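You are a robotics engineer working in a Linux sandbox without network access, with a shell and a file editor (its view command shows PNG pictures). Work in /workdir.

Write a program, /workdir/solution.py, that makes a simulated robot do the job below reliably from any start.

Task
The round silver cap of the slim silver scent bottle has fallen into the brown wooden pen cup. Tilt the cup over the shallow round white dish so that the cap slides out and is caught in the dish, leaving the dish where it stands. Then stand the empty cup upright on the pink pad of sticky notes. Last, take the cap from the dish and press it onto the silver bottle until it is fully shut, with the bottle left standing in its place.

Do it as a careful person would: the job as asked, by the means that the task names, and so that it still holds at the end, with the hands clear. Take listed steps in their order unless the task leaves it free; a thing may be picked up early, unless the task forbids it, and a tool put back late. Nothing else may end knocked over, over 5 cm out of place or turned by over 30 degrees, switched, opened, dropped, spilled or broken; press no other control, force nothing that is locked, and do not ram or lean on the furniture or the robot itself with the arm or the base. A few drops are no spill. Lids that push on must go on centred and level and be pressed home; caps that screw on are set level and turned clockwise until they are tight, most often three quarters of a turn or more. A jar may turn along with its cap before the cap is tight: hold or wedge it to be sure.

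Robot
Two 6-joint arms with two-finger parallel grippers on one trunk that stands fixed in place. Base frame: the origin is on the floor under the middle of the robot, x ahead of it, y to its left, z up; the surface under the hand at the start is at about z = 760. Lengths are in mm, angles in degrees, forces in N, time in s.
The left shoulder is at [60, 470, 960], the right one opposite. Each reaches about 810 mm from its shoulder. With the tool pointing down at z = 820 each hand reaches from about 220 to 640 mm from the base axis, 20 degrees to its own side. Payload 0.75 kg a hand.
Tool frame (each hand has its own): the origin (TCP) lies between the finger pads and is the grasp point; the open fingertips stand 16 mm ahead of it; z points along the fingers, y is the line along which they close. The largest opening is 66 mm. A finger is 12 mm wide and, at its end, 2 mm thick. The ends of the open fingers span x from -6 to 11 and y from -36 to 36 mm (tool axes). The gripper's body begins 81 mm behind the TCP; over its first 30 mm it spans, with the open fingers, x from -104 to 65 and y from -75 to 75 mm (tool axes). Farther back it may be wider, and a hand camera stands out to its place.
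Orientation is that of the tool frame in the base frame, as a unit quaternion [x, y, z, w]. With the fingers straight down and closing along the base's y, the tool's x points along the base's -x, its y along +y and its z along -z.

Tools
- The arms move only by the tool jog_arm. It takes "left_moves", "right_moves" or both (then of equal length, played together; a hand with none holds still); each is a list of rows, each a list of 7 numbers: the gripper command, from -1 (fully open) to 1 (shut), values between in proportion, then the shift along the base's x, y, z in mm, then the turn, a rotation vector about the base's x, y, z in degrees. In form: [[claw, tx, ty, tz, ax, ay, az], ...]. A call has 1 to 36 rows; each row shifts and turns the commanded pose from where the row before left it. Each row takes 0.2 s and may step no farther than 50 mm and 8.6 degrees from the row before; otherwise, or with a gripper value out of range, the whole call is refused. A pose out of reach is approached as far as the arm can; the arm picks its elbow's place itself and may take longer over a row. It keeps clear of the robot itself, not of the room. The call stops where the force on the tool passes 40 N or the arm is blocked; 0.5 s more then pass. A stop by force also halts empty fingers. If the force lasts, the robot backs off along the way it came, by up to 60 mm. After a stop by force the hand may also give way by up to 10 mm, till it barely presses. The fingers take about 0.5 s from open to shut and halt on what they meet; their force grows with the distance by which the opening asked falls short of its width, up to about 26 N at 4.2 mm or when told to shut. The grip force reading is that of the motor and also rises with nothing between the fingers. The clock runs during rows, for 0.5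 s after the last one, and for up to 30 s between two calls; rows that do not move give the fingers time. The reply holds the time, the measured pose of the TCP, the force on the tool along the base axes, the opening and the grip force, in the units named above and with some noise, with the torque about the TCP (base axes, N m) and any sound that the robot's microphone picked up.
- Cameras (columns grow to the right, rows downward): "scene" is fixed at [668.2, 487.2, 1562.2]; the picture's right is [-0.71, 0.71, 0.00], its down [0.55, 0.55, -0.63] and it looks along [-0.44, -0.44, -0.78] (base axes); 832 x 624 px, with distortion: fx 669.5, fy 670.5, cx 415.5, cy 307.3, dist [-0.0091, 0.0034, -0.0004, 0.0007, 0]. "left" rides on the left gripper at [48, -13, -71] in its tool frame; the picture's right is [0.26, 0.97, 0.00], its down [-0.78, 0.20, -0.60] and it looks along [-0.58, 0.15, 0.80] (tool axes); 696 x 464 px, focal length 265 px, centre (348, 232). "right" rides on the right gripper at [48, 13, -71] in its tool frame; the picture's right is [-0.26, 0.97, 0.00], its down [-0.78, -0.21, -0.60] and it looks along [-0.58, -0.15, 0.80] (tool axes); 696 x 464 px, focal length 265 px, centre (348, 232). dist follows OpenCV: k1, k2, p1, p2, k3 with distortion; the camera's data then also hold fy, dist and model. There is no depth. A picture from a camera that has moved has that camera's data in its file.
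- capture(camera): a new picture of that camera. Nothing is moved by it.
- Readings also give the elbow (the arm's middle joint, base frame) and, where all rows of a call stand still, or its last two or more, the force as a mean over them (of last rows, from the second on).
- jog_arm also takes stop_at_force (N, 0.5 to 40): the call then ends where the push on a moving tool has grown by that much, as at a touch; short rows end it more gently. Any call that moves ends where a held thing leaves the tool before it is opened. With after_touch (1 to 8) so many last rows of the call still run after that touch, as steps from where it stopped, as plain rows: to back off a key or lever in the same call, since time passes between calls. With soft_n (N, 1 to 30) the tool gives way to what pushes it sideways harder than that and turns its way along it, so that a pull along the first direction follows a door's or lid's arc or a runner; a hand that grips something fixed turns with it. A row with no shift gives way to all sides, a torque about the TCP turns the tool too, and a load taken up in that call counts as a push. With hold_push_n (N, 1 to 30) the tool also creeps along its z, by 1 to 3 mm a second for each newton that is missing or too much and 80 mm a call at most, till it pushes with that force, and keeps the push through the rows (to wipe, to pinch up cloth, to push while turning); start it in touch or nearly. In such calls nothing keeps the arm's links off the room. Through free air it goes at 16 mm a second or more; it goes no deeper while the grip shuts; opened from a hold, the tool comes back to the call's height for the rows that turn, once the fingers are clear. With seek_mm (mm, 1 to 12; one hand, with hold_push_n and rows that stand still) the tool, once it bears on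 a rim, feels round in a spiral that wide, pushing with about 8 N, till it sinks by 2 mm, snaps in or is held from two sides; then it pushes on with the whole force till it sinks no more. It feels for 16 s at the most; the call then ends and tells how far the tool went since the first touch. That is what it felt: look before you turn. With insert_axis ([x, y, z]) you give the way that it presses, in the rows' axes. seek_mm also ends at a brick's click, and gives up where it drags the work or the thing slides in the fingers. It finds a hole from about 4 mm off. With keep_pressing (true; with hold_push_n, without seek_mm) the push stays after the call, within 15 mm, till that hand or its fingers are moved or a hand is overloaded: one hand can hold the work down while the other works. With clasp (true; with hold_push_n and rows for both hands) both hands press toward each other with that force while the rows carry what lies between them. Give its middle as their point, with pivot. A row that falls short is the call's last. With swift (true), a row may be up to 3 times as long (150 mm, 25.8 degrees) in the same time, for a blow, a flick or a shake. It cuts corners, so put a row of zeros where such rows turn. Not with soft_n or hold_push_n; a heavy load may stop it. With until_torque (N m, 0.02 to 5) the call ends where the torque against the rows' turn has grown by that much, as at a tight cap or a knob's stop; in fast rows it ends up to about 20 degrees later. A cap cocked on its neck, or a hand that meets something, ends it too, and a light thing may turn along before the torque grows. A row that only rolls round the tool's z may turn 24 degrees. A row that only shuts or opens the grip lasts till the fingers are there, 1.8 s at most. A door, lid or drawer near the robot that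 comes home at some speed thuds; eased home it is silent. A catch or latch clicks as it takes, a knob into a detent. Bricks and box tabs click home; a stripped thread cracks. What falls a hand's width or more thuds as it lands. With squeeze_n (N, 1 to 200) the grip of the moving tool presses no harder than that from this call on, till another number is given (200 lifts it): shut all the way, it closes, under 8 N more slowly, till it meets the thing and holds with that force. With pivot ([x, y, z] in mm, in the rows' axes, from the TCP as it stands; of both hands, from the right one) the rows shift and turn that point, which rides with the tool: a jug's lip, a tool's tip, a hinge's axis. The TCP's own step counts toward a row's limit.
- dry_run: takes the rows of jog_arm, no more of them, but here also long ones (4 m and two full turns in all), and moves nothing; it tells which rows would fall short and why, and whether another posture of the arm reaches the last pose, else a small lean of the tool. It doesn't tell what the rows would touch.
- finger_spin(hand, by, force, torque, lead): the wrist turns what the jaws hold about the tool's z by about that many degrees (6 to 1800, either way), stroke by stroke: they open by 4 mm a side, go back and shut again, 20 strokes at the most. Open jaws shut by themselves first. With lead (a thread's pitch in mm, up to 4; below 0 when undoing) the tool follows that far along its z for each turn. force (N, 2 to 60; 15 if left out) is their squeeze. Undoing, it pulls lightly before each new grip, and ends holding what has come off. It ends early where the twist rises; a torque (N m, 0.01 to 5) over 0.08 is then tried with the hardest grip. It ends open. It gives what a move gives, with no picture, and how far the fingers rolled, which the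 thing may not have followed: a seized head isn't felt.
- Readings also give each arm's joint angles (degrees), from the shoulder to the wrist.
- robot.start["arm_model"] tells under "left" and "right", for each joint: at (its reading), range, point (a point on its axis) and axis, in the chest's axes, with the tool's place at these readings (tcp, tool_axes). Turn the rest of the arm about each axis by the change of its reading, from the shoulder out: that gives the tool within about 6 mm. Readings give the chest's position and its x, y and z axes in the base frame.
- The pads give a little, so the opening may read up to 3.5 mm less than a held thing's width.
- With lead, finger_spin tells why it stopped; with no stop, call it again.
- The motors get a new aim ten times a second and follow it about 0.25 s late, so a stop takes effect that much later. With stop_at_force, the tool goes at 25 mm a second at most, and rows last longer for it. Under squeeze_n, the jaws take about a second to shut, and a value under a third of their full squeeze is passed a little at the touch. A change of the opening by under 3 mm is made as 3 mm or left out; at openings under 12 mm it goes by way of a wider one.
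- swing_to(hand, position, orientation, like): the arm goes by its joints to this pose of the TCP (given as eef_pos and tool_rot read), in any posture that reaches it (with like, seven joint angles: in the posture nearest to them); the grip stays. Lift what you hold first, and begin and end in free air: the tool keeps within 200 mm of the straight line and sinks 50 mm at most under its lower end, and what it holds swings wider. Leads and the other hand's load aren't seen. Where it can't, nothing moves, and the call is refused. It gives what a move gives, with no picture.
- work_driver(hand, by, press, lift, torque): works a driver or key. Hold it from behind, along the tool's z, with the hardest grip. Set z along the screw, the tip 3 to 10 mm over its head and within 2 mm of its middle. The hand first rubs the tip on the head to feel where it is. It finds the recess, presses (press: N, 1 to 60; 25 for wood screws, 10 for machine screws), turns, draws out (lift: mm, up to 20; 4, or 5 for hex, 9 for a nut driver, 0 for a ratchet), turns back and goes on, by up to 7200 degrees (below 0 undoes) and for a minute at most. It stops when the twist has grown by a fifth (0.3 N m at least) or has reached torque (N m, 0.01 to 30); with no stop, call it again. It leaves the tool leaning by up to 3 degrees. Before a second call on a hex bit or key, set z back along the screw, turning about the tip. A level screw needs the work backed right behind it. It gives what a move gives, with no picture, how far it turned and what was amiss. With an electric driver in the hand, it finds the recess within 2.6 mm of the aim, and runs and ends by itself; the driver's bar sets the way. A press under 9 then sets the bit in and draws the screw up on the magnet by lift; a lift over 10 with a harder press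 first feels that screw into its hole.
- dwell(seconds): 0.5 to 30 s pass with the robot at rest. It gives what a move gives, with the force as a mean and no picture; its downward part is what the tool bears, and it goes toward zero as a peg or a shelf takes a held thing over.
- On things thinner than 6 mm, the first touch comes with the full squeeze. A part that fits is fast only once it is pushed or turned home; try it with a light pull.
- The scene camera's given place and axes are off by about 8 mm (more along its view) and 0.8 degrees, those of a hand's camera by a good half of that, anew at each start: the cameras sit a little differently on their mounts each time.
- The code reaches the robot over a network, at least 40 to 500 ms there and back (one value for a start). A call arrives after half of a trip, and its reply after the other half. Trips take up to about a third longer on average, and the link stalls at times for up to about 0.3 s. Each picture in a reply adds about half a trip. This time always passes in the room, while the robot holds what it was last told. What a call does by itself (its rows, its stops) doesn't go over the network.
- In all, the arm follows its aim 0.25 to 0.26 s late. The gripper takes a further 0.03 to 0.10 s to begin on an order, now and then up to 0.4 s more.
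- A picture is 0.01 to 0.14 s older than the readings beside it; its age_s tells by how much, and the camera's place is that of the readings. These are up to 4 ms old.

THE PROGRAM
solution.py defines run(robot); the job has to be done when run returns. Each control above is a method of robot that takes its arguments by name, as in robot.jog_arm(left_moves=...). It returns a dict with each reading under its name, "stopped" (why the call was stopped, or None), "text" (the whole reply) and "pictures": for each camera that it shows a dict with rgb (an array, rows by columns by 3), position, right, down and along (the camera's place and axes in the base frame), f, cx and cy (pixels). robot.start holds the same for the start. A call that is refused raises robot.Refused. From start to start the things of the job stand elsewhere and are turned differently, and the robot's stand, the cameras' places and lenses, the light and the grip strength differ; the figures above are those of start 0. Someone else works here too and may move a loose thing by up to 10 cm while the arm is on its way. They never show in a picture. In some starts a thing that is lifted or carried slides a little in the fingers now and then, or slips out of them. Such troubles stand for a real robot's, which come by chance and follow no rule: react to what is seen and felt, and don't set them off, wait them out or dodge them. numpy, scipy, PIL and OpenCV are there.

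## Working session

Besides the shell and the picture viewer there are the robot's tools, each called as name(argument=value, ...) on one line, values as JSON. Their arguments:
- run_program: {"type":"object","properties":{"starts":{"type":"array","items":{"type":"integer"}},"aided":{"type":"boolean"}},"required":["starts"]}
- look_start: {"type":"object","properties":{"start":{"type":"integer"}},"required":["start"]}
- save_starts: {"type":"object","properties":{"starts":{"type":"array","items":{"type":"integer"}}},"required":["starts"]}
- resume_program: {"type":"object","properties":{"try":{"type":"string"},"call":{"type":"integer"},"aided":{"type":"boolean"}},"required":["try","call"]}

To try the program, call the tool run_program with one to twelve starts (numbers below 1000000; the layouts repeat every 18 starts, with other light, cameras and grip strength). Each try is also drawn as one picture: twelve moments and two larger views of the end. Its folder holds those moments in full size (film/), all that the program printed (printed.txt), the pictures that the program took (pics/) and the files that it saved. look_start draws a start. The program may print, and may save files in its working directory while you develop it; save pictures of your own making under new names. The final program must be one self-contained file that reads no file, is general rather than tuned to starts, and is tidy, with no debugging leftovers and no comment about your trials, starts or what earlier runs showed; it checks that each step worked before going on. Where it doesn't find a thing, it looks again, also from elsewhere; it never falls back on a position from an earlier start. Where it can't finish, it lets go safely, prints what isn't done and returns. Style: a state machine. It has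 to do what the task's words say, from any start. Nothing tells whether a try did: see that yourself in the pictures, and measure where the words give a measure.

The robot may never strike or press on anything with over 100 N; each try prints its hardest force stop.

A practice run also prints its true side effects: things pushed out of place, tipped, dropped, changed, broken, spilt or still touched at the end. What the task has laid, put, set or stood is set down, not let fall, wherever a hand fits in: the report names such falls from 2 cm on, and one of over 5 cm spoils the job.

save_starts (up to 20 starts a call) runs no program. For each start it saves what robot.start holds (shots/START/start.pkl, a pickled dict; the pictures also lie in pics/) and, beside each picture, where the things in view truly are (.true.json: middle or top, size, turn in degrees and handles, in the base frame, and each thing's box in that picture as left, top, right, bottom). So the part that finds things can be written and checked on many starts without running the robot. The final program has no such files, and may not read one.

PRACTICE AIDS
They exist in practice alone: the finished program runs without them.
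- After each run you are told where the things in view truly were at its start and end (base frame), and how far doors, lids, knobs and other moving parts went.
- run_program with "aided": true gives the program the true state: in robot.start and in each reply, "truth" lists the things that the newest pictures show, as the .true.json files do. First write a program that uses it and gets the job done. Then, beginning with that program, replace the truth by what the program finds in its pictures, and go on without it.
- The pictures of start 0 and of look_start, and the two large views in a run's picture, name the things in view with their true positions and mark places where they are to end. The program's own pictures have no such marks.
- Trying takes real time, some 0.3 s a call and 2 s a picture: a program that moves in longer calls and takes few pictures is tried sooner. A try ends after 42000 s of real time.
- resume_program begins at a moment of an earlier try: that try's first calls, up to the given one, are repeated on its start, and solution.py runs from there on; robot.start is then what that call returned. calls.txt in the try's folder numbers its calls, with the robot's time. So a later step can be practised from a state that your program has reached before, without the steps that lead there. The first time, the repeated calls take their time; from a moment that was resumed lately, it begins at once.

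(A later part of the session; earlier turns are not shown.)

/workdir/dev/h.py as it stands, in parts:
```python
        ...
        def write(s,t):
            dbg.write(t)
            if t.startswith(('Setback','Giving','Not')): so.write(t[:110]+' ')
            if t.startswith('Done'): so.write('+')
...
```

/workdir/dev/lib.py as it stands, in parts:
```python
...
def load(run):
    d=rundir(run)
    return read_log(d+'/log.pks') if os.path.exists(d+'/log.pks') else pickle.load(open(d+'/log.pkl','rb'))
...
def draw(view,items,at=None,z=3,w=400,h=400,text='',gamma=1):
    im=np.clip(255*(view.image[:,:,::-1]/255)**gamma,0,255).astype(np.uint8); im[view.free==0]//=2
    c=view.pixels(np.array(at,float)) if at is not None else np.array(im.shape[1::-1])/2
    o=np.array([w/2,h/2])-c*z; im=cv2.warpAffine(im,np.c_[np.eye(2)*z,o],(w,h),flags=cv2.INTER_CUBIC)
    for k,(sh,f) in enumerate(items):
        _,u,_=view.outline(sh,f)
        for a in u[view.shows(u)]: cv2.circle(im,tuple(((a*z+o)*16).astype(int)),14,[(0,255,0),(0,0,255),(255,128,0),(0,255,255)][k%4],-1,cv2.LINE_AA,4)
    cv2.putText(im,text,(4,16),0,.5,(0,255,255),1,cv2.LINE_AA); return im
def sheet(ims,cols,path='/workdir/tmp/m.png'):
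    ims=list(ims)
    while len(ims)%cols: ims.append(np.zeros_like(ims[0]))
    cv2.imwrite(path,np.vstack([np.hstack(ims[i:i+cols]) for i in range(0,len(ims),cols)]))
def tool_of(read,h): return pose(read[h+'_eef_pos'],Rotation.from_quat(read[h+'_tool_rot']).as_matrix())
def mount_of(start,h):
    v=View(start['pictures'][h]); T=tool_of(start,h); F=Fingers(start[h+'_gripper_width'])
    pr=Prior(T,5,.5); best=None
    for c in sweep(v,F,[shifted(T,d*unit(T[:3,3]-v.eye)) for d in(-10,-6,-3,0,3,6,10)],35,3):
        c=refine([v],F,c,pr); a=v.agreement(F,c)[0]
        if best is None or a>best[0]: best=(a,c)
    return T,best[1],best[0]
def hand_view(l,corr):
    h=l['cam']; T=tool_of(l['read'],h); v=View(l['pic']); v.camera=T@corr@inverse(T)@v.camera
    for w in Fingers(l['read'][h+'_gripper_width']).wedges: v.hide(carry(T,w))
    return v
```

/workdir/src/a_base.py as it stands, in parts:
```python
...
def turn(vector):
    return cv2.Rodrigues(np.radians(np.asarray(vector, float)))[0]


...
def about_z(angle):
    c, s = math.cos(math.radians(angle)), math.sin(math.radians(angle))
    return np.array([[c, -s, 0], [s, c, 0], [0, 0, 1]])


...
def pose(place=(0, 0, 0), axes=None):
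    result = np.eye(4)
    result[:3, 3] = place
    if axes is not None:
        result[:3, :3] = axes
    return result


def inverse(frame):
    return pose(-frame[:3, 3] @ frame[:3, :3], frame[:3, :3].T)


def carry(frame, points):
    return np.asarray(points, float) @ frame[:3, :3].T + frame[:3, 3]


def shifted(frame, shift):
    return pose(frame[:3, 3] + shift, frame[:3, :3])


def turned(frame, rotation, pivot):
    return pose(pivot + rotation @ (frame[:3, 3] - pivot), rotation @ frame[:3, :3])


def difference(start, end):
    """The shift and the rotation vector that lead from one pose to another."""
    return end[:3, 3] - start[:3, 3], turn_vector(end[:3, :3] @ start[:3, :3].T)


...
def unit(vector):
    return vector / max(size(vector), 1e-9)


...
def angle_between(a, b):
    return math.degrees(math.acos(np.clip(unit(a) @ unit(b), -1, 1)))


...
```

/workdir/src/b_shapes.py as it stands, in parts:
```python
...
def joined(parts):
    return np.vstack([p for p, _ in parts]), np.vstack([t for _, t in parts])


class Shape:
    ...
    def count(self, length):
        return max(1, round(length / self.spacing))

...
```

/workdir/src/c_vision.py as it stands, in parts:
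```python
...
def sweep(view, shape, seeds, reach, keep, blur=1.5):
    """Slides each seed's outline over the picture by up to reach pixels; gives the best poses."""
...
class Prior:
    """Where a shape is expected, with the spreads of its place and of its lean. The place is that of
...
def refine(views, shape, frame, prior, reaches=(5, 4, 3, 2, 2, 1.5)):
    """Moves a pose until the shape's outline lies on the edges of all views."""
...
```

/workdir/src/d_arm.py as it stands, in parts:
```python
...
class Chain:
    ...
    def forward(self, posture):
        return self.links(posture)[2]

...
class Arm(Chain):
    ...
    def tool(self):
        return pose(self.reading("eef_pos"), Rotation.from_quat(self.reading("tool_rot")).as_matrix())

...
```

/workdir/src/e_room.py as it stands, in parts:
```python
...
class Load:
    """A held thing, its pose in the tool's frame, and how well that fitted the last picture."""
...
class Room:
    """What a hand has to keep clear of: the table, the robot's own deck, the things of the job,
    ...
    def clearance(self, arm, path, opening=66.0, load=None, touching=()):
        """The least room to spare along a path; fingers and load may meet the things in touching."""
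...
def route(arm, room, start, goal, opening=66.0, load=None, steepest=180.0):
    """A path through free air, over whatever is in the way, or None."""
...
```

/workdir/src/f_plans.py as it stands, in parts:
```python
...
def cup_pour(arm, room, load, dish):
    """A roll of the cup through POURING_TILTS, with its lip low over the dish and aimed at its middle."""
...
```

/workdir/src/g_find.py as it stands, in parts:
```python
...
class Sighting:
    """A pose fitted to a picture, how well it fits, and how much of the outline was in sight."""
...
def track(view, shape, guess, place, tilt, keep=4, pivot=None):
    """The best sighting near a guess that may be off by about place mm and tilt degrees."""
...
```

View /workdir/runs/035_start8/film.png

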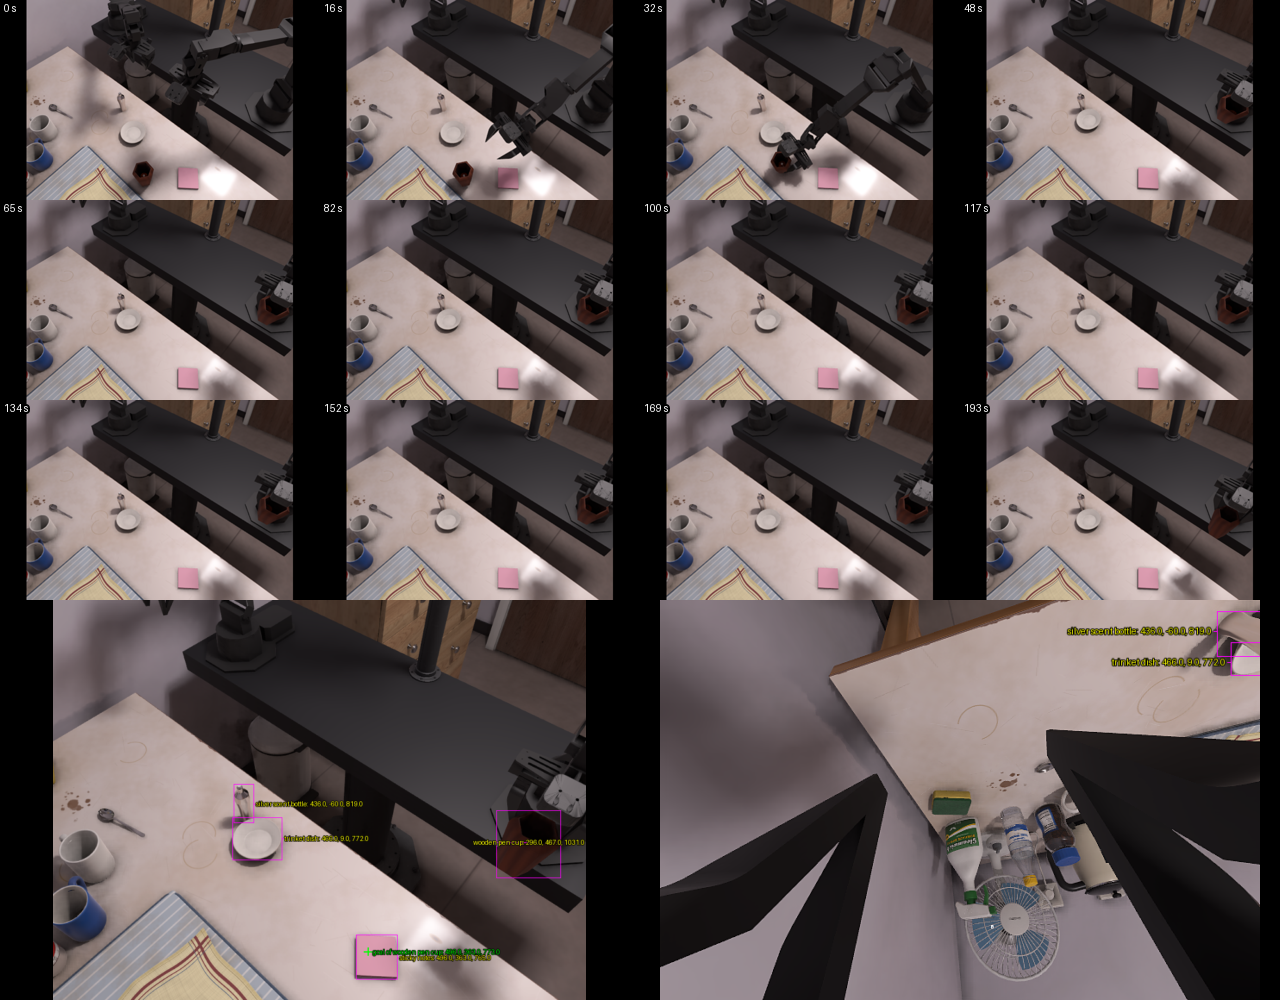

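```bash
cd /workdir/dev; cat > t25.py <<'EOF'
from lib import *
L=load('35_8')
class R: start=L[11]['read']
rig=Rig(R); a=rig.arms[0]
print(L[11]['call'],a.joints, a.tool[:3,3], L[12]['read']['left_eef_pos'],L[12]['read']['left_joint angles'])
cup=pose([607.4,233.9,780.9],turn(np.array([-np.sin(np.radians(-118)),np.cos(np.radians(-118)),0])*4))
load_=Load(CUP,inverse(a.tool)@cup)
sh=np.array([607.3-598.8,236.3-254.6,0])
places={DISH:pose(np.array([485.8,87.9,760])+sh),PAD:pose(np.array([490,378.9,760])+sh),BOTTLE:pose(np.array([422.6,-39.7,760])+sh)}
room=Room(places)
p=cup_pour(a,room,load_,places[DISH]); print(p.path[0])
path=route(a,room,a.joints,p.path[0],55,load_,75)
for q in path:
    t=a.forward(q); pts=carry(t,load_.points)
    print(q.round(),t[:3,3].round(),'low',pts[:,2].min().round(),'clear',round(room.clearance(a,[q],55,load_)),'tilt',round(angle_between((t@load_.frame)[:3,2],UP)))
EOF
python3 t25.py
```

```text
21 [ 30.01  40.04  99.49  52.43 -24.76 -41.18] [604.4 232.2 817.8] [387.1, 46.0, 871.9] [33.3, 38.3, 0.0, 95.9, 85.1, 61.4, -70.8]
[ 32.08  37.06  95.53  85.6   61.29 -71.54]
[ 30.  40.  99.  54. -21. -43.] [597. 224. 810.] low 771.0 clear -46 tilt 3
[ 30.  40.  99.  56. -17. -44.] [590. 216. 803.] low 764.0 clear -41 tilt 5
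[ 30.  40.  99.  57. -12. -46.] [582. 207. 797.] low 757.0 clear -39 tilt 8
[ 30.  39.  99.  59.  -8. -47.] [573. 198. 792.] low 750.0 clear -32 tilt 11
[ 31.  39.  99.  60.  -4. -48.] [564. 188. 788.] low 746.0 clear -26 tilt 14
[ 31.  39.  98.  62.  -0. -50.] [554. 178. 786.] low 742.0 clear -18 tilt 17
[ 31.  39.  98.  63.   4. -51.] [544. 168. 784.] low 740.0 clear -20 tilt 20
[ 31.  39.  98.  65.   8. -53.] [534. 158. 784.] low 739.0 clear -21 tilt 22
[ 31.  39.  98.  67.  12. -54.] [524. 148. 785.] low 739.0 clear -29 tilt 25
[ 31.  39.  98.  68.  16. -56.] [513. 137. 787.] low 741.0 clear -29 tilt 28
[ 31.  38.  97.  70.  20. -57.] [502. 127. 791.] low 744.0 clear -28 tilt 30
[ 31.  38.  97.  71.  24. -59.] [491. 117. 795.] low 749.0 clear -25 tilt 33
[ 31.  38.  97.  73.  29. -60.] [481. 107. 801.] low 754.0 clear -22 tilt 35
[ 31.  38.  97.  75.  33. -61.] [470.  98. 808.] low 762.0 clear -15 tilt 37
[ 31.  38.  97.  76.  37. -63.] [459.  89. 816.] low 770.0 clear -9 tilt 39
[ 32.  38.  96.  78.  41. -64.] [449.  81. 826.] low 779.0 clear -3 tilt 41
[ 32.  38.  96.  79.  45. -66.] [439.  73. 836.] low 790.0 clear 8 tilt 43
[ 32.  37.  96.  81.  49. -67.] [429.  66. 847.] low 801.0 clear 23 tilt 45
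[ 32.  37.  96.  82.  53. -69.] [419.  60. 859.] low 813.0 clear 39 tilt 47
[ 32.  37.  96.  84.  57. -70.] [409.  55. 872.] low 826.0 clear 51 tilt 48
[ 32.  37.  96.  86.  61. -72.] [400.  50. 885.] low 840.0 clear 61 tilt 50
```

```bash
cd /workdir; grep -v "^[0-9]* moved" runs/035_start6/dbg.txt | cut -c1-200 | sed -n 14,140p
```

```text
16 cup <1.08/1.00 [404.2 193.6 765.7] h101 t2> [-1.   0.1 -0.6] [0.3 0.1 2. ] | cup [398.0, 193.0, 812.0] t0
19 cup <1.20/0.64 [403.7 194.1 765.2] h95 t2> [-0.5  0.4 -0.5] [ 0.3  0.2 -2.1] | cup [398.0, 193.0, 812.0] t0
23 load <1.32/0.57 [406.5 193.1 787.9] h102 t2> [-0.7  0.5 -0.2] [-0.3  0.1  0. ] 55.50 | cup [401.0, 192.0, 835.0] t0
-- reach_dish 23 33.3
23 plan left [ 41.  45.  99. 138.  70.  13.] spare 4 pitch -8  | 
27 load <1.29/0.57 [325.1 -44.4 863.2] h36 t50> [0.6 0.5 0. ] [ 0.   0.  -0.1] 55.50 | cup [350.0, -26.0, 893.0] t50
-- pour 28 45.8
31 tilt 90 | cup [363.0, -37.0, 847.0] t89 cap [398.0, 193.0, 787.0] t0 dish [425.0, 26.0, 772.0] t0
36 tilt 130 | cup [415.0, -33.0, 866.0] t130 cap [398.0, 193.0, 787.0] t0 dish [425.0, 26.0, 772.0] t0
   [call 38 jog_arm None ['heard: thud'] ]
40 tilt 153 | cup [413.0, -10.0, 901.0] t153 cap [437.0, 21.0, 780.0] t90 dish [425.0, 26.0, 772.0] t0
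42 load <1.26/0.57 [327.6 -40.6 890.9] h26 t50> [-3.6 -1.  -3.6] [ 0.4  3.3 -0.2] 54.40 | cup [356.0, -27.0, 920.0] t49
-- check_dish 42 89.7
46 glitter 0.93 | cap [437.0, 21.0, 780.0] t90 dish [425.0, 26.0, 772.0] t0
-- reach_pad 46 102.2
46 plan left [-13.  29. 138. -57. -52.  13.] spare 9 pitch 30 heading=-36 lean=0 | 
-- stand_cup 48 103.5
49 load <1.28/0.59 [461.6 425.3 798.2] h-39 t0> [0.  1.1 0.9] [-0.1 -0.1  0.1] 54.40 | cup [459.0, 417.0, 847.0] t1
49 pad <1.25/0.20 [457.7 429.2 763.2] h155 t1> | pad [454.0, 423.0, 765.0] t0 cup [459.0, 417.0, 847.0] t1
52 load <1.30/0.57 [455.7 428.3 792.2] h152 t1> [ 0.4 -1.  -0.1] [ 0.1 -0.2 -0.2] 54.40 | cup [452.0, 420.0, 841.0] t0
52 pad <1.20/0.25 [458.2 430.1 762.7] h147 t1> | pad [454.0, 423.0, 765.0] t0 cup [452.0, 420.0, 841.0] t0
55 load <1.20/0.57 [457.2 431.1 780.8] h149 t1> [-0.3 -0.3 -0.3] [-0.2  0.1 -0.1] 54.40 | cup [453.0, 423.0, 830.0] t0
55 pad <1.24/0.37 [458.2 430.2 762.7] h148 t1> | pad [454.0, 423.0, 765.0] t0 cup [453.0, 423.0, 830.0] t0
57 load <1.09/0.57 [458.7 430.2 774. ] h147 t1> [ 0.2  0.2 -0. ] [-0. -0. -0.] 54.40 | cup [455.0, 422.0, 823.0] t0
57 pad <1.19/0.46 [458.2 430.3 762.8] h147 t1> | pad [454.0, 423.0, 765.0] t0 cup [455.0, 422.0, 823.0] t0
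61 stood <1.18/1.00 [460.8 431.9 774.6] h148 t2> [ 3.1 -0.7  1.8] 0.95 | cup [455.0, 422.0, 822.0] t0 pad [454.0, 423.0, 765.0] t0
-- find_cap 61 115.6
61 plan left [50. 40. 70. -0. 65. -0.] spare 39 pitch 85  | 
65 dish <0.92/0.89 [423.4  22.8 763.5] h66 t1> | dish [425.0, 26.0, 772.0] t0
65 cap 0.93 <0.53/1.00 [446.3  34.  783.8] h-132 t87> | cap [437.0, 21.0, 780.0] t90
-- reach_cap 65 129.5
65 plan left [ 55.  54.  56. -13.  63. -70.] spare -0 pitch 76 opening=42 | 
-- take_cap 67 134.9
68 cap <0.65/1.00 [445.4  33.8 782.2] h-131 t88> 0.92 | cap [437.0, 21.0, 780.0] t90
70 cap <0.67/1.00 [445.7  34.5 781.8] h-131 t88> 0.88 | cap [437.0, 21.0, 780.0] t90
73 cap <0.69/1.00 [446.2  35.2 781.5] h-131 t88> 0.90 | cap [437.0, 21.0, 780.0] t90
75 cap <0.75/1.00 [446.6  34.9 780.8] h-131 t88> 0.85 | cap [437.0, 21.0, 780.0] t90
79 load <0.73/0.78 [447.9  36.3 810.4] h-131 t88> [-0.1  0.   1. ] [ 0.1  0.3 -0.4] 24.10 | cap [438.0, 22.0, 811.0] t90
-- reach_bottle 79 145.2
79 plan left [ 52.  51.  73. -62. -37.  48.] spare 57 pitch 12 heading=275 | 
83 load <0.66/0.79 [423.1 -70.  886.8] h-85 t16> [-0.   0.2  0.8] [ 0.  -0.1 -0.2] 24.10 | cap [420.0, -78.0, 899.0] t18
83 bottle <0.68/0.83 [ 406.2 -137.2  769.4] h-34 t1> [14.9 68.6  0.7] | [ 16.  57. 120.] t18 b0
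-- post_watcher 83 155.1
83 plan right [ 59.   3. 138.  75. -24. -52.] spare 6 pitch 40  | 
88 post <0.58/1.00 [ 405.9 -136.3  758.8] h-66 t5> | 
-- bring_cap_over 88 164.2
91 load <0.66/0.78 [ 420.9 -113.2  911.3] h-82 t18> [-0.5 -0.3 -0.4] [ 0.   0.3 -0. ] 24.10 | cap [419.0, -121.0, 923.0] t19
91 bottle <0.79/0.31 [ 404.8 -135.7  769.1] h66 t1> [15.3 20.4 25.3] | [ 15.  14. 144.] t19 b0
92 cross <0.49/0.77 [ 424.6 -129.1  902.4] h-82 t23> <0.58/1.00 [ 404.  -136.6  759.1] h-61 t5> -1.88 [15.3 18.6 25.3] | [ 15.  14. 144.] t19 b0
94 load <0.57/0.77 [ 408.8 -143.9  910.6] h-82 t16> [ 0.4 -0.2  0. ] [-0.  -0.2  0. ] 24.10 | cap [407.0, -152.0, 923.0] t17
94 bottle <1.34/0.06 [ 404.7 -135.9  767.4] h75 t1> | [  3. -17. 144.] t17 b0
Setback in bring_cap_over: the bottle is not where it was.
-- recover 94 169.6
   [REFUSED swing_to it found no way there; nothing moved [ 32.8  16.1   0.   78.5 -76.4   9.6  69.6] ]
   [REFUSED swing_to it found no way there; nothing moved [ 29.7  11.2   0.   82.5 -69.2  16.3  63. ] ]
   [REFUSED swing_to it found no way there; nothing moved [ 26.6   6.4   0.   86.4 -61.9  23.   56.4] ]
-- survey 104 196.2
-- reach_bottle 105 196.2
105 plan left [ 52.  51.  73. -62. -37.  48.] spare 57 pitch 12 heading=275 | 
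109 load <0.54/0.76 [421.5 -71.3 877.2] h-88 t15> [ 2.1 -0.1  1.7] [-0.2 -1.9  0.9] 23.30 | cap [419.0, -79.0, 889.0] t17
109 bottle <0.76/0.59 [ 406.2 -139.5  770.1] h72 t3> [13.4 62.3 -9.5] | [ 15.  56. 110.] t17 b0
-- post_watcher 109 205.7
109 plan right [ 59.   3. 138.  75. -24. -52.] spare 6 pitch 40  | 
114 post <0.32/1.00 [ 417.4 -142.8  751.4] h25 t4> | 
-- bring_cap_over 114 214.3
116 load <0.58/0.76 [ 424.1 -105.6  912.2] h-74 t12> [-0.3  1.  -1.1] [ 0.2 -3.  -0.8] 23.30 | cap [422.0, -115.0, 924.0] t16
116 bottle <0.89/0.28 [ 401.8 -136.   769.6] h33 t2> [18.1 27.7 25.8] | [ 18.  20. 145.] t16 b0
118 load <0.61/0.76 [ 410.8 -143.7  909.9] h-82 t19> [ 0.2 -0.6  0.9] [-0.2  2.7  0.6] 23.30 | cap [410.0, -153.0, 922.0] t21
118 bottle <0.13/0.08 [ 401.8 -136.4  769.8] h32 t2> | [  6. -18. 143.] t21 b0
Setback in bring_cap_over: the bottle is not where it was.
-- recover 118 219.1
   [REFUSED swing_to it found no way there; nothing moved [ 30.5  14.2   0.   76.2 -78.4  10.7  72.9] ]
   [REFUSED swing_to it found no way there; nothing moved [ 27.4   9.3   0.   80.6 -70.6  17.6  65.6] ]
   [REFUSED swing_to it found no way there; nothing moved [ 24.4   4.4   0.   84.9 -62.7  24.6  58.4] ]
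-- survey 128 246.1
-- reach_bottle 129 246.1
129 plan left [ 70.  50.  73.  66. -35. -53.] spare 59 pitch 14 heading=-37 | 
133 load <0.53/0.81 [365.8 -75.1 875. ] h-39 t14> [ 3.9 -0.1  2.4] [-0.1 -2.7  0.2] 22.90 | cap [367.0, -85.0, 892.0] t14
133 bottle <0.70/0.53 [ 409.3 -130.6  762.9] h104 t2> [-42.8  52.4  -4.7] | [-37.  50. 113.] t14 b0
-- post_watcher 133 254.0
133 plan right [  17.   14.  122. -111.  -51.   59.] spare 23 pitch 40  | 
138 post <0.53/1.00 [ 411.8 -137.5  763.8] h-27 t1> | 
-- bring_cap_over 138 264.2
140 load <0.53/0.81 [ 398.  -103.8  902.5] h-32 t15> [-0.2 -0.1  0.7] [ 0.1 -0.9 -0.2] 22.90 | cap [400.0, -112.0, 920.0] t15
140 bottle <0.89/0.30 [ 401.2 -131.8  763.3] h26 t3> [-8.1 25.7 22.6] | [ -4.  23. 141.] t15 b0
141 cross <0.39/0.84 [ 411.8 -115.8  903.9] h-33 t18> <0.64/1.00 [ 408.  -135.5  763.8] h-20 t4> -4.67 [-5.1 23.  22.6] | [ -4.  23. 141.] t15 b0
143 load <0.59/0.79 [ 414.  -129.8  904.2] h-30 t18> [-0.3 -0.3 -0.5] [-0.  -0.4  0. ] 22.90 | cap [419.0, -138.0, 922.0] t19
143 bottle <0.00/0.00 [ 398.2 -129.2  763.3] h26 t3> | [ 15.  -3. 143.] t19 b0
Setback in bring_cap_over: the bottle is not where it was.
-- recover 143 269.1
   [REFUSED swing_to it found no way there; nothing moved [ 38.1  13.5   0.   77.9  84.9  10.2 -77.1] ]
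   [REFUSED swing_to it found no way there; nothing moved [ 34.3   8.7   0.   82.1  76.4  17.1 -69.4] ]
   [REFUSED swing_to it found no way there; nothing moved [ 30.5   3.8   0.   86.4  67.9  24.1 -61.7] ]
-- survey 153 295.0
-- reach_bottle 154 295.0
154 plan left [ 70.  48.  71.  76. -32. -62.] spare 65 pitch 18 heading=-37 | 
158 load <0.57/0.86 [366.1 -75.8 874.5] h-37 t17> [ 4.3 -0.2  1.7] [ 0.2  0.3 -0.7] 22.90 | cap [369.0, -85.0, 891.0] t17
158 bottle <0.74/0.51 [ 406.6 -130.3  762.3] h30 t1> [-42.4  53.4  -4.6] | [-35.  50. 112.] t17 b0
-- post_watcher 158 303.8
158 plan right [  17.   14.  122. -111.  -51.   59.] spare 16 pitch 40  | 
163 post <0.53/1.00 [ 410.5 -137.   763.6] h-14 t2> | 
-- bring_cap_over 163 313.8
165 load <0.64/0.87 [ 398.5 -103.8  902. ] h-36 t17> [-0.2  0.6  0.4] [-0.1 -0.9  0.4] 22.90 | cap [402.0, -113.0, 919.0] t17
165 bottle <0.94/0.26 [ 403.6 -131.7  762.7] h34 t1> [-7.3 26.3 22.5] | [ -2.  22. 140.] t17 b0
166 cross <0.45/0.85 [ 413.2 -115.3  903.3] h-39 t19> <0.64/1.00 [ 407.8 -135.4  763.9] h-19 t4> -4.61 [-4.2 23.7 22.5] | [ -2.  22. 140.] t17 b0
168 load <0.62/0.87 [ 412.5 -132.3  904.6] h-32 t18> [ 0.3 -0.2  0.2] [ 0.1  0.  -0.2] 22.90 | cap [417.0, -141.0, 922.0] t18
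168 bottle <0.00/0.00 [ 400.5 -129.1  762.7] h34 t1> | [ 13.  -6. 143.] t18 b0
Setback in bring_cap_over: the bottle is not where it was.
-- recover 168 318.4
   [REFUSED swing_to it found no way there; nothing moved [ 38.4  14.    0.   76.7  84.7   9.1 -77.8] ]
   [REFUSED swing_to it found no way there; nothing moved [ 34.6   9.1   0.   81.   76.2  16.2 -70. ] ]
   [REFUSED swing_to it found no way there; nothing moved [ 30.7   4.2   0.   85.4  67.8  23.2 -62.2] ]
-- survey 178 344.4
-- reach_bottle 179 344.4
179 plan left [ 70.  48.  71.  78. -32. -65.] spare 70 pitch 18 heading=-37 | 
183 load <0.59/0.87 [366.6 -75.5 875.7] h-39 t17> [-0.2  0.1  0.2] [-0.1  0.2  0.3] 22.90 | cap [369.0, -85.0, 893.0] t17
183 bottle <0.79/0.52 [ 406.5 -130.8  762.4] h61 t1> [-41.1  53.   -3.5] | [-35.  50. 114.] t17 b0
-- post_watcher 183 353.3
183 plan right [  17.   14.  122. -111.  -51.   59.] spare 12 pitch 40  | 
188 post <0.50/1.00 [ 413.  -137.8  763. ] h57 t2> | 
-- bring_cap_over 188 362.9
190 load <0.67/0.86 [ 396.4 -103.6  902.3] h-32 t17> [-0.1 -0.1 -0.3] [ 0.1 -0.1 -0.2] 22.90 | cap [400.0, -112.0, 920.0] t17
190 bottle <0.89/0.29 [ 403.2 -132.4  762.5] h37 t2> [-9.4 26.8 23.1] | [ -4.  23. 141.] t17 b0
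193 load <0.63/0.86 [ 416.5 -135.   904.1] h-32 t18> [-0.6  0.5 -0.3] [ 0.   0.2 -0. ] 22.90 | cap [421.0, -143.0, 921.0] t18
193 bottle <0.00/0.00 [ 403.2 -132.4  762.5] h37 t2> | [ 17.  -8. 142.] t18 b0
Setback in bring_cap_over: the bottle is not where it was.
-- recover 193 367.7
```

```bash
cd /workdir; grep -v "^[0-9]* moved" runs/035_start10/dbg.txt | cut -c1-200 | sed -n '/find_cap/,$p' | grep -v " lift "
```

```text
-- find_cap 58 104.8
58 plan left [25. 29. 91. -0. 55. -0.] spare 39 pitch 85  | 
62 dish <0.76/0.85 [532.3 240.6 767.2] h165 t1> | dish [530.0, 246.0, 772.0] t0
62 cap 0.93 <0.47/1.00 [527.4 278.5 789.9] h-112 t98> | cap [520.0, 266.0, 783.0] t99
-- reach_cap 62 113.9
62 plan left [ 33.  45.  75. -21.  65. -69.] spare 0 pitch 71 opening=35 | 
-- take_cap 64 120.1
65 cap <0.61/1.00 [526.8 274.1 786.9] h-112 t97> 0.96 | cap [520.0, 266.0, 783.0] t99
67 cap <0.66/1.00 [525.8 274.3 786.4] h-112 t98> 0.88 | cap [520.0, 266.0, 783.0] t99
71 cap <0.69/1.00 [524.8 275.1 785.7] h-112 t98> 0.85 | cap [520.0, 266.0, 783.0] t99
75 cap <0.74/1.00 [524.5 275.6 785.2] h-112 t98> 0.84 | cap [520.0, 266.0, 783.0] t99
82 load <0.68/0.78 [526.1 274.7 813.4] h-112 t99> [-2.   0.9  3.2] [ 0.   0.2 -0.1] 23.80 | cap [520.0, 265.0, 813.0] t99
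-- reach_bottle 82 134.3
82 plan left [ 32.  38. 100. -51. -47.  32.] spare 63 pitch 12 heading=293 | 
86 load <0.65/0.77 [509.9 119.1 884.6] h-66 t16> [ 0.  -0.9  1.6] [ 0.1 -0.4 -0.3] 23.80 | cap [530.0, 123.0, 898.0] t17
86 bottle <0.67/0.86 [485.   40.5 771. ] h20 t2> [20.5 77.  -3.1] | [ 20.  70. 119.] t17 b0
-- post_watcher 86 144.6
86 plan right [ 60.  29.  94. -64.  22.  79.] spare 13 pitch 40  | 
89 post <0.56/1.00 [517.6  40.  760.4] h43 t4> | 
-- bring_cap_over 89 153.2
92 load <0.61/0.78 [495.   67.6 913.1] h-59 t18> [-0.3  0.  -0.1] [ 0.   0.6 -0.1] 23.80 | cap [518.0, 70.0, 928.0] t17
92 bottle <0.81/0.51 [481.  45. 767.] h14 t3> [ 7.9 21.1 29.5] | [  8.  17. 149.] t17 b0
93 cross <0.55/0.79 [527.   68.1 908.3] h-65 t16> <0.59/1.00 [517.4  40.2 760.6] h43 t4> 2.20 [ 7.2 23.2 29.5] | [  8.  17. 149.] t17 b0
95 load <0.58/0.78 [495.2  34.7 912.7] h-56 t18> [-0.5  0.3  0. ] [ 0.1  0.5 -0.7] 23.80 | cap [518.0, 37.0, 929.0] t16
95 bottle <1.11/0.25 [482.8  44.4 765.4] h23 t3> [  7.1 -12.   30.6] | [  8. -16. 150.] t16 b0
96 cross <0.64/0.80 [525.2  34.  909.2] h-64 t14> <0.55/1.00 [517.1  40.  760.9] h44 t3> 1.78 [  6.3 -10.4  30.6] | [  8. -16. 150.] t16 b0
-- hook_cap 96 158.5
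103 load <0.62/0.78 [491.7  41.9 893. ] h-60 t17> [ 0.5 -0.5  0. ] [-0.2 -0.4  1. ] 23.80 | cap [513.0, 45.0, 907.0] t16
103 bottle <0.84/0.71 [485.1  42.  766.4] h32 t3> [ 1.4 -3.3 10. ] | [  3.  -8. 128.] t16 b0
104 cross <0.58/0.79 [522.1  41.9 887.5] h-63 t15> <0.55/1.00 [517.4  40.2 760.9] h47 t3> 0.60 [ 1.1 -2.8 10. ] | [  3.  -8. 128.] t16 b0
108 load <0.62/0.77 [492.5  44.4 889. ] h-60 t17> [ 0.5  0.3 -0.2] [-0.   0.4  0.1] 23.80 | cap [514.0, 47.0, 903.0] t17
108 bottle <0.88/0.69 [485.   42.2 766.8] h45 t3> [ 2.9 -2.4  5.6] | [  4.  -6. 124.] t17 b0
109 cross <0.54/0.75 [521.5  43.5 882.8] h-64 t15> <0.54/0.95 [517.8  40.3 760.8] h47 t3> 2.20 [ 1.9 -0.5  5.6] | [  4.  -6. 124.] t17 b0
118 load <0.49/0.79 [488.1  49.1 877.9] h-57 t20> [ 0.7  0.  -1.9] [ 0.3  2.5 -1.6] 23.80 | cap [510.0, 51.0, 891.0] t17
    0.5,0.3,13.3(0) -0.4,-2.0,10.0(0) -1.0,-1.3,9.4(0) -0.8,-1.4,8.3(0) 0.1,0.2,5.6(0) 0.6,0.4,4.1(0) -0.2,0.2,2.4(0) 0.3,0.1,1.4(1) 0.3,0.1,0.4(1) 0.3,0.0,0.4(2) -0.1,-0.2,-3.1(0) 0.2,-0.1,-4.3(0)
118 hooked [-2.6  4.3 -5.5] [-0.2  0.4  0. ] | [  1.  -3. 112.] t17 b1
-- level_cap 118 173.8
120 load <0.53/0.78 [490.4  45.  878. ] h-58 t8> [-1.  -0.3  1.4] [-0.3 -2.   1.5] 23.80 | cap [507.0, 50.0, 888.0] t8
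120 bottle <0.34/0.57 [487.6  40.8 768.1] h42 t3> | [ -1.  -3. 109.] t8 b1
Setback in level_cap: the bottle is not where it was.
-- recover 120 177.1
-- survey 127 196.0
-- reach_bottle 128 196.0
128 plan left [ 31.  38. 101. -50. -48.  31.] spare 64 pitch 11 heading=293 | 
132 load <0.65/0.78 [511.5 118.8 877.9] h-65 t15> [-0.8 -0.2  0.9] [ 0.  -1.4 -0.1] 23.80 | cap [531.0, 123.0, 890.0] t16
132 bottle <0.61/0.87 [485.6  41.3 772. ] h24 t2> [ 22.2  75.9 -10.9] | [ 22.  70. 111.] t16 b0
-- post_watcher 132 203.5
132 plan right [ 60.  29.  94. -64.  22.  79.] spare 14 pitch 40  | 
135 post <0.61/1.00 [517.   40.5 760.1] h44 t4> | 
-- bring_cap_over 135 212.1
138 load <0.61/0.78 [496.5  68.3 914.5] h-63 t17> [ 0.1  0.6 -0.6] [-0.1  0.1  0.6] 23.80 | cap [518.0, 71.0, 930.0] t17
138 bottle <0.77/0.48 [480.8  44.7 767.6] h18 t3> [ 9.8 21.6 30.3] | [  9.  18. 151.] t17 b0
139 cross <0.55/0.74 [530.4  70.1 909.8] h-75 t15> <0.60/1.00 [517.2  40.3 760.2] h46 t4> 2.00 [ 9.2 23.5 30.3] | [  9.  18. 151.] t17 b0
141 load <0.61/0.78 [492.7  37.8 910.5] h-57 t18> [ 0.6 -0.4  0.4] [ 0.1  0.1 -0.3] 23.80 | cap [516.0, 40.0, 926.0] t17
141 bottle <0.97/0.30 [481.4  45.  765.3] h19 t3> [ 5.3 -9.3 28.6] | [  7. -13. 147.] t17 b0
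142 cross <0.60/0.81 [524.3  37.2 906.6] h-56 t15> <0.55/1.00 [516.8  40.6 760.3] h42 t4> 1.14 [ 4.7 -8.3 28.6] | [  7. -13. 147.] t17 b0
-- hook_cap 142 217.5
150 load <0.61/0.78 [491.9  42.6 894.8] h-55 t17> [ 0.  -0.1 -0. ] [ 0.  -0.1 -0.2] 23.80 | cap [514.0, 46.0, 909.0] t17
150 bottle <0.84/0.64 [483.7  42.6 766. ] h32 t3> [ 2.8 -3.4 12.1] | [  5.  -7. 130.] t17 b0
151 cross <0.61/0.78 [521.7  42.1 889.4] h-59 t15> <0.55/1.00 [516.9  40.6 760.3] h43 t4> 0.91 [ 2.4 -2.6 12.1] | [  5.  -7. 130.] t16 b0
155 load <0.60/0.77 [490.8  43.6 890.3] h-56 t17> [-0.2  0.1 -0.1] [-0.  -0.   0.2] 23.80 | cap [513.0, 47.0, 905.0] t17
155 bottle <0.88/0.72 [484.3  41.9 766.7] h48 t3> [ 1.9 -3.3  7. ] | [  4.  -6. 126.] t17 b0
156 cross <0.52/0.77 [520.2  42.9 884.7] h-57 t15> <0.57/0.98 [516.9  40.5 760.3] h45 t4> 1.92 [ 1.  -1.7  7. ] | [  4.  -6. 126.] t17 b0
164 load <0.54/0.79 [489.3  47.2 884.3] h-54 t19> [ 0.5  0.4 -1. ] [ 0.2  1.7 -1. ] 23.80 | cap [511.0, 50.0, 898.0] t16
    -0.0,0.5,16.0(0) -0.4,0.4,14.9(0) -0.7,-0.5,12.1(0) -0.5,-0.5,10.8(0) -0.1,-0.5,9.8(0) 0.4,-0.7,7.0(0) 0.6,-0.8,6.0(1) 0.5,0.1,3.9(0) 0.2,-0.1,1.8(0) 0.2,-0.1,1.2(1) -0.2,-0.0,0.8(2) -0.3,-0.0,0.9
164 hooked [-0.5  2.   1. ] [-0.2  0.4  0. ] | [  2.  -4. 119.] t16 b0
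166 load <0.57/0.78 [492.   44.4 892.8] h-52 t19> [-0.2 -0.   0.4] [ 0.1 -0.3 -0.3] 23.80 | cap [515.0, 46.0, 907.0] t17
166 bottle <0.84/0.71 [484.3  42.5 766.4] h33 t3> [ 2.6 -1.4  9.7] | [  6.  -7. 128.] t17 b0
167 cross <0.58/0.80 [522.3  43.2 887.5] h-57 t16> <0.54/1.00 [516.9  40.3 760.4] h47 t4> -0.55 [ 2.9 -1.9  9.7] | [  6.  -7. 128.] t17 b0
-- hook_cap 167 235.2
178 load <0.63/0.78 [492.   44.3 895.8] h-62 t15> [-0.4 -0.7  0.2] [-0.2 -1.3  1.1] 23.80 | cap [513.0, 48.0, 909.0] t15
178 bottle <0.86/0.68 [485.4  41.9 767.6] h38 t3> [ 2.  -1.1 11.6] | [  4.  -5. 130.] t15 b0
179 cross <0.54/0.81 [520.4  43.9 888.9] h-57 t13> <0.53/1.00 [517.   40.  760.5] h51 t4> 0.30 [ 1.8 -0.9 11.6] | [  4.  -5. 130.] t15 b0
182 load <0.65/0.77 [492.3  44.1 892.2] h-63 t15> [-0.1  0.3  0.1] [-0.1 -0.   0.3] 23.80 | cap [513.0, 48.0, 905.0] t15
182 bottle <0.85/0.71 [485.3  41.9 768. ] h50 t3> [ 2.8 -2.7  7.5] | [  4.  -5. 126.] t15 b0
183 cross <0.49/0.76 [520.1  43.4 885.5] h-61 t13> <0.54/1.00 [516.8  40.4 760.5] h48 t3> 2.06 [ 1.9 -0.8  7.5] | [  4.  -5. 126.] t15 b0
192 load <0.58/0.79 [491.2  47.5 885.4] h-56 t16> [ 0.9  0.1 -0.5] [ 0.4  1.8 -1.9] 23.80 | cap [511.0, 51.0, 898.0] t14
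    -0.3,0.4,15.2(0) -0.6,0.4,13.7(0) -1.9,-1.1,11.6(0) -1.0,-1.0,9.7(0) 0.1,-0.6,7.5(0) 0.7,-0.3,6.5(0) 0.2,-0.8,4.6(0) 0.5,-0.8,3.7(1) -0.4,0.2,2.3(1) -0.3,0.6,1.2(1) -0.5,0.7,1.3(2) -0.6,0.6,1.3(4)
192 hooked [0.8 2.6 0.8] [-0.8  1.8  0. ] | [  2.  -3. 119.] t14 b0
194 load <0.64/0.78 [492.3  44.3 894. ] h-62 t15> [-0.8  0.2  0.8] [-0.3 -1.6  1.6] 23.80 | cap [513.0, 48.0, 907.0] t15
194 bottle <0.86/0.71 [486.2  41.2 767.7] h45 t3> [ 1.9 -1.   9.7] | [  4.  -5. 128.] t15 b0
195 cross <0.55/0.77 [519.1  43.3 887. ] h-64 t13> <0.54/1.00 [516.8  40.2 760.5] h50 t3> 0.33 [ 1.8 -0.8  9.7] | [  4.  -5. 128.] t15 b0
-- hook_cap 195 255.5
204 load <0.63/0.78 [493.8  40.7 896. ] h-59 t16> [ 0.2 -0.2 -0.1] [ 0.  -0.3 -0. ] 23.80 | cap [515.0, 44.0, 910.0] t15
204 bottle <0.85/0.59 [484.8  42.  766.7] h39 t3> [ 4.3 -5.1 12.6] | [  6.  -9. 131.] t15 b0
205 cross <0.60/0.79 [522.7  40.  890.1] h-63 t14> <0.56/1.00 [516.8  40.7 760.4] h46 t3> 0.62 [ 4.  -4.6 12.6] | [  6.  -9. 131.] t15 b0
210 load <0.61/0.78 [493.2  41.2 890.5] h-60 t16> [ 0.1 -0.1  0.3] [-0.1  0.1  0.3] 23.80 | cap [514.0, 45.0, 905.0] t15
210 bottle <0.86/0.71 [484.8  42.1 767.2] h48 t3> [ 4.1 -5.7  6.7] | [  5.  -8. 126.] t15 b0
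211 cross <0.55/0.77 [522.   40.9 884.3] h-58 t14> <0.56/1.00 [517.1  40.8 760.4] h47 t3> 2.37 [ 3.  -3.6  6.7] | [  5.  -8. 126.] t15 b0
220 load <0.56/0.80 [493.7  41.5 878.6] h-55 t13> [-2.6  1.8  4.1] [ 0.2 -2.4 -0.7] 23.80 | cap [511.0, 49.0, 892.0] t16
    -0.6,-0.3,12.6(0) -0.7,-0.3,12.2(0) -0.5,-0.3,11.1(0) -0.2,-0.2,9.4(0) 0.8,-0.1,6.7(0) 0.9,0.2,5.7(0) 0.1,0.4,3.8(0) -0.0,-0.0,1.9(0) -0.1,0.4,1.1(1) -0.4,0.1,-0.8(0) -0.1,0.4,-1.7(1) -0.2,0.4,-4.
220 hooked [ 3.5 -3.3 -5.2] [ 0.5 -1.1  0. ] | [  2.  -4. 113.] t16 b0
-- level_cap 220 273.7
222 load <0.57/0.79 [488.1  45.7 877.3] h-41 t8> [ 0.9 -1.3 -0.5] [ 0.1 -2.1 -0.5] 23.80 | cap [505.0, 54.0, 889.0] t12
222 bottle <0.66/0.55 [487.2  41.4 770.4] h83 t4> [ 0.1 -3.4 -9.7] | [ -1.  -2. 109.] t12 b3
224 load <0.60/0.79 [487.6  50.9 881.1] h-103 t1> [-0.   1.5 -0.5] [-0.8 -0.6  2.6] 23.80 | cap [501.0, 59.0, 890.0] t7
224 bottle <0.61/0.56 [487.3  46.1 772.4] h100 t4> [ 1.8 -3.5 -7.8] | [ -2.  -2. 111.] t7 b2
226 load <0.61/0.78 [484.4  53.7 881.4] h86 t4> [ 0.3 -1.4 -0.6] [ 0.2  0.6 -0.6] 23.80 | cap [498.0, 62.0, 889.0] t2
226 bottle <0.46/0.59 [488.7  45.2 772.3] h98 t4> [-3.   0.  -7.5] | [ -3.   0. 109.] t2 b3
-- reach_top 229 290.5
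229 plan left [43. 44. 57. -0. 59.  0.] spare 52 pitch 70  | 
-- press_cap 233 299.6
234 capped <0.67/0.99 [509.1  43.7 765.2] h129 t4> 0.65 1.00 0.71 | [  0.   0. 108.] t0 b0
237 capped <0.67/1.00 [508.6  44.1 765.6] h126 t4> 0.63 1.00 0.76 | [  0.   0. 108.] t0 b0
240 capped <0.70/0.97 [508.6  44.3 766. ] h127 t4> 0.67 0.95 0.72 | [  0.   0. 108.] t0 b0
242 push [-0.1  0.2  6.8] [8.4, -9.2, 5.8] | [  0.   0. 108.] t0 b0
243 push [-0.7  0.7  3.6] [8.6, -8.9, 5.0] | [  0.   0. 108.] t0 b0
244 push [-0.3  0.3  3.5] [7.1, -7.0, 5.4] | [  0.   0. 108.] t0 b0
246 push [-0.4  0.5  1.3] [8.3, -7.9, 5.0] | [  0.   0. 108.] t0 b0
247 push [0.  0.1 1.4] [4.2, -4.7, 4.9] | [  0.   0. 108.] t0 b0
248 push [0.1 0.  1. ] [0.7, -1.1, 4.8] | [  0.   0. 108.] t0 b0
249 push [ 0.7 -0.3 -0. ] [7.1, -6.2, 9.3] | [  0.  -1. 108.] t0 b0
251 push [ 1.1 -1.  -0.1] [6.7, -5.7, 9.1] | [  1.   0. 108.] t1 b0
252 push [ 2.1 -2.  -0.9] [18.3, -15.4, 13.8] | [  1.  -1. 107.] t3 b0
   [call 253 jog_arm None ['heard: snap'] ]
253 push [ 0.9 -0.7 -1.4] [16.1, -15.3, 13.8] | [  0.   0. 107.] t0 b0
-- finish 260 318.9
Done: tilting the cap out of the cup into the dish
Done: standing the cup on the pad
Done: pressing the cap home on the bottle
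```

```bash
cd /workdir/dev; cat > t26.py <<'EOF'
from lib import *
import time
L=load('35_8')
T0,F0,_=mount_of(dict(L[0]['read'],pictures={l['cam']:l['pic'] for l in L[:3]}),'left'); corr=inverse(F0)@T0
print(corr[:3,3])
t11=tool_of(L[11]['read'],'left'); cup=pose([607.4,233.9,780.9],turn(np.array([-np.sin(np.radians(-118)),np.cos(np.radians(-118)),0])*4))
v=hand_view(L[11],corr); s=max((track(v,CUP,cup@pose(axes=about_z(a)),2,3) for a in range(0,60,10)),key=lambda s:s.merit); held=inverse(t11)@s.frame; print(s.fit,held)
ims=[draw(v,[(CUP,s.frame)],z=.85,w=600,h=400,gamma=.6)]
for i in [i for i,l in enumerate(L) if l['cam']=='left' and i>11][:5]:
    l=L[i]; v=hand_view(l,corr); tool=tool_of(l['read'],'left'); guess=tool@held; pinch=carry(tool,[3,0,6]); t=time.time()
    seeds=[shifted(turned(guess@pose(axes=about_z(sp)),turn(tool[:3,1]*a),pinch),unit(pinch-v.eye)*d) for a in range(-63,64,7) for d in range(-20,21,5) for sp in(0,-15,15,30)]
    o=[Sighting(v,CUP,refine([v],CUP,sd,Prior(sd,4,4))) for sd in sweep(v,CUP,seeds,55,30)]
    o.sort(key=lambda s:-s.merit); b=o[0]; d=difference(held,inverse(tool)@b.frame)
    print(i,round(b.fit,2),round(b.share,2),d,time.time()-t,[round(x.merit,2) for x in o[:6]])
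    ims.append(draw(v,[(CUP,b.frame)],z=.85,w=600,h=400,gamma=.6))
sheet(ims,3)
EOF
python3 t26.py
```

```text
[ 0.27 -4.72  2.13]
1.3049008414386087 [[-0.28  0.47 -0.84 30.08]
 [ 0.86  0.51 -0.    0.1 ]
 [ 0.42 -0.73 -0.54 21.68]
 [ 0.    0.    0.    1.  ]]Traceback (most recent call last):
  File "/workdir/dev/t26.py", line 12, in <module>
    o=[Sighting(v,CUP,refine([v],CUP,sd,Prior(sd,4,4))) for sd in sweep(v,CUP,seeds,55,30)]
                                                                  ~~~~~^^^^^^^^^^^^^^^^^^^
  File "src", line 392, in sweep
  File "src", line 346, in outline
  File "src", line 166, in outline
  File "src", line 121, in joined
    return _nx.concatenate(arrs, 0, dtype=dtype, casting=casting)
           ~~~~~~~~~~~~~~~^^^^^^^^^^^^^^^^^^^^^^^^^^^^^^^^^^^^^^^
ValueError: need at least one array to concatenate
```

View /workdir/tmp/m.png

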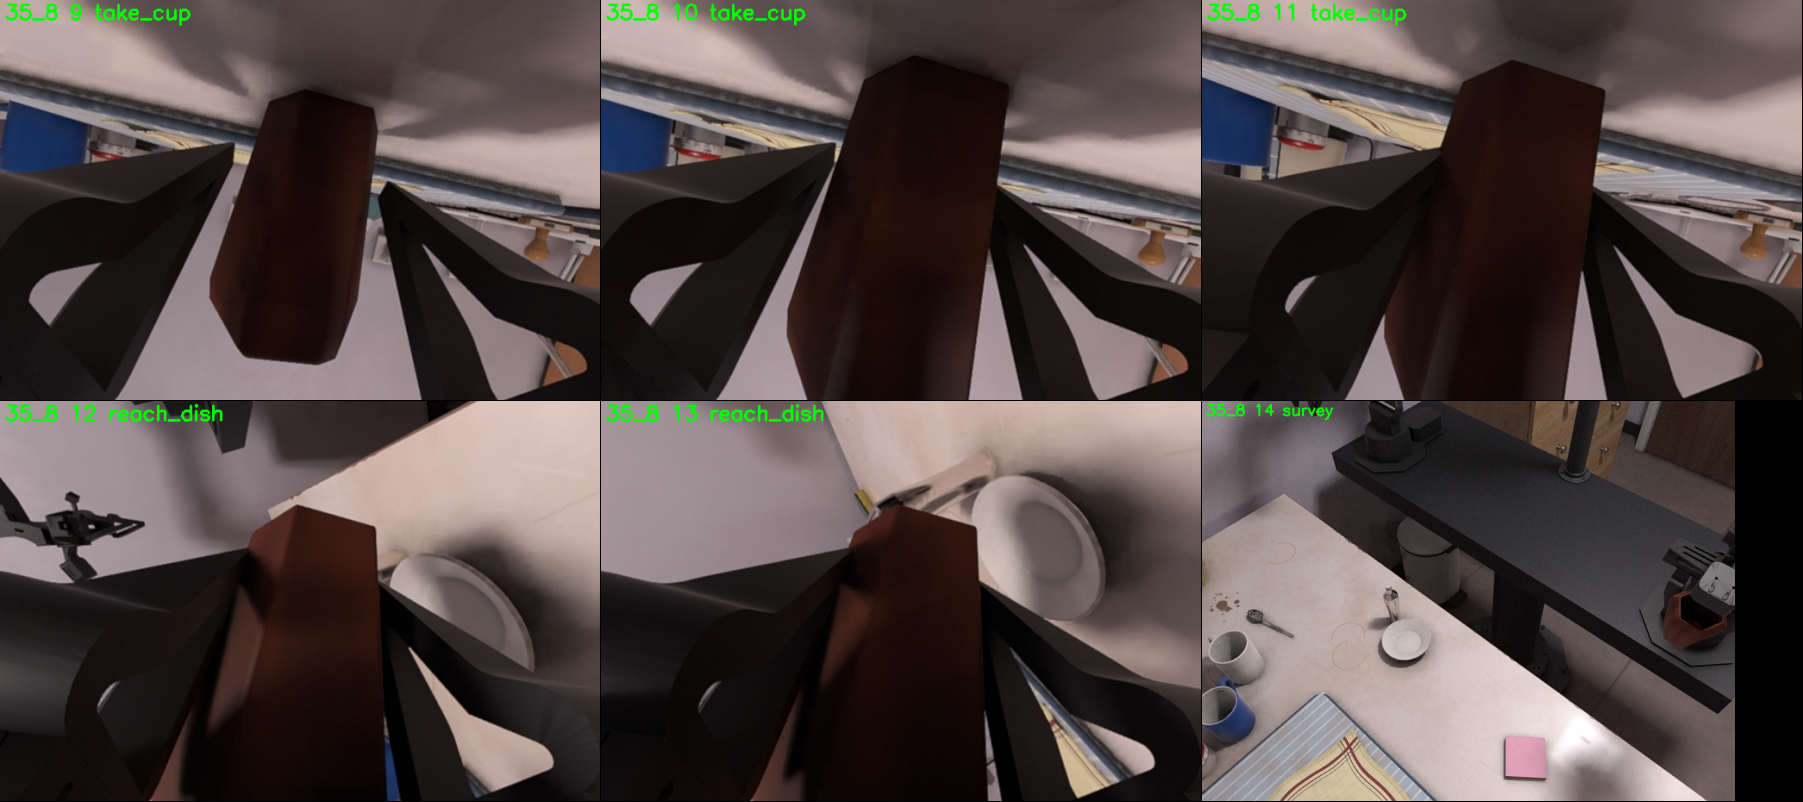

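```bash
cd /workdir; cat > dev/ed.py <<'EOF'
def sub(path,a,b):
    path='/workdir/'+path; s=open(path).read(); assert s.count(a)==1,(path,s.count(a),a); open(path,'w').write(s.replace(a,b))
def between(path,a,b,new):
    path='/workdir/'+path; s=open(path).read(); assert s.count(a)==1,(path,s.count(a),a); i=s.index(a); j=s.index(b,i+len(a)) if b else len(s); open(path,'w').write(s[:i]+new+s[j:])
EOF
cd dev; python3 - <<'EOF'
from ed import *
sub('src/b_shapes.py','''    return np.vstack([p for p, _ in parts]), np.vstack([t for _, t in parts])''','''    return tuple(np.vstack([np.zeros((0, 3)), *(part[k] for part in parts)]) for k in (0, 1))''')
EOF
python3 t26.py
```

```text
[ 0.27 -4.72  2.13]
1.3049008414386087 [[-0.28  0.47 -0.84 30.08]
 [ 0.86  0.51 -0.    0.1 ]
 [ 0.42 -0.73 -0.54 21.68]
 [ 0.    0.    0.    1.  ]]
12 0.93 0.58 (array([-32.16,   0.93,  19.55]), array([ -0.86, -63.16,  -0.4 ])) 2.0081698894500732 [0.71, 0.62, 0.35, 0.32, 0.32, 0.31]
13 0.74 0.83 (array([-18.74,   6.74,   6.83]), array([ -7.81, -63.3 , -27.94])) 2.0084404945373535 [0.67, 0.56, 0.45, 0.4, 0.37, 0.36]
15 0.65 0.81 (array([-7.62,  5.76,  0.21]), array([  5.41, -54.77,  11.83])) 1.986565351486206 [0.58, 0.52, 0.5, 0.49, 0.44, 0.41]
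17 0.51 0.96 (array([-15.65, -14.27,   0.92]), array([-13.64, -55.18, -28.1 ])) 1.9497663974761963 [0.5, 0.45, 0.43, 0.41, 0.4, 0.4]
19 0.87 0.58 (array([-35.65,  -3.9 ,  20.04]), array([  1.94, -64.82,  -1.83])) 1.99940824508667 [0.67, 0.59, 0.53, 0.47, 0.47, 0.46]
```

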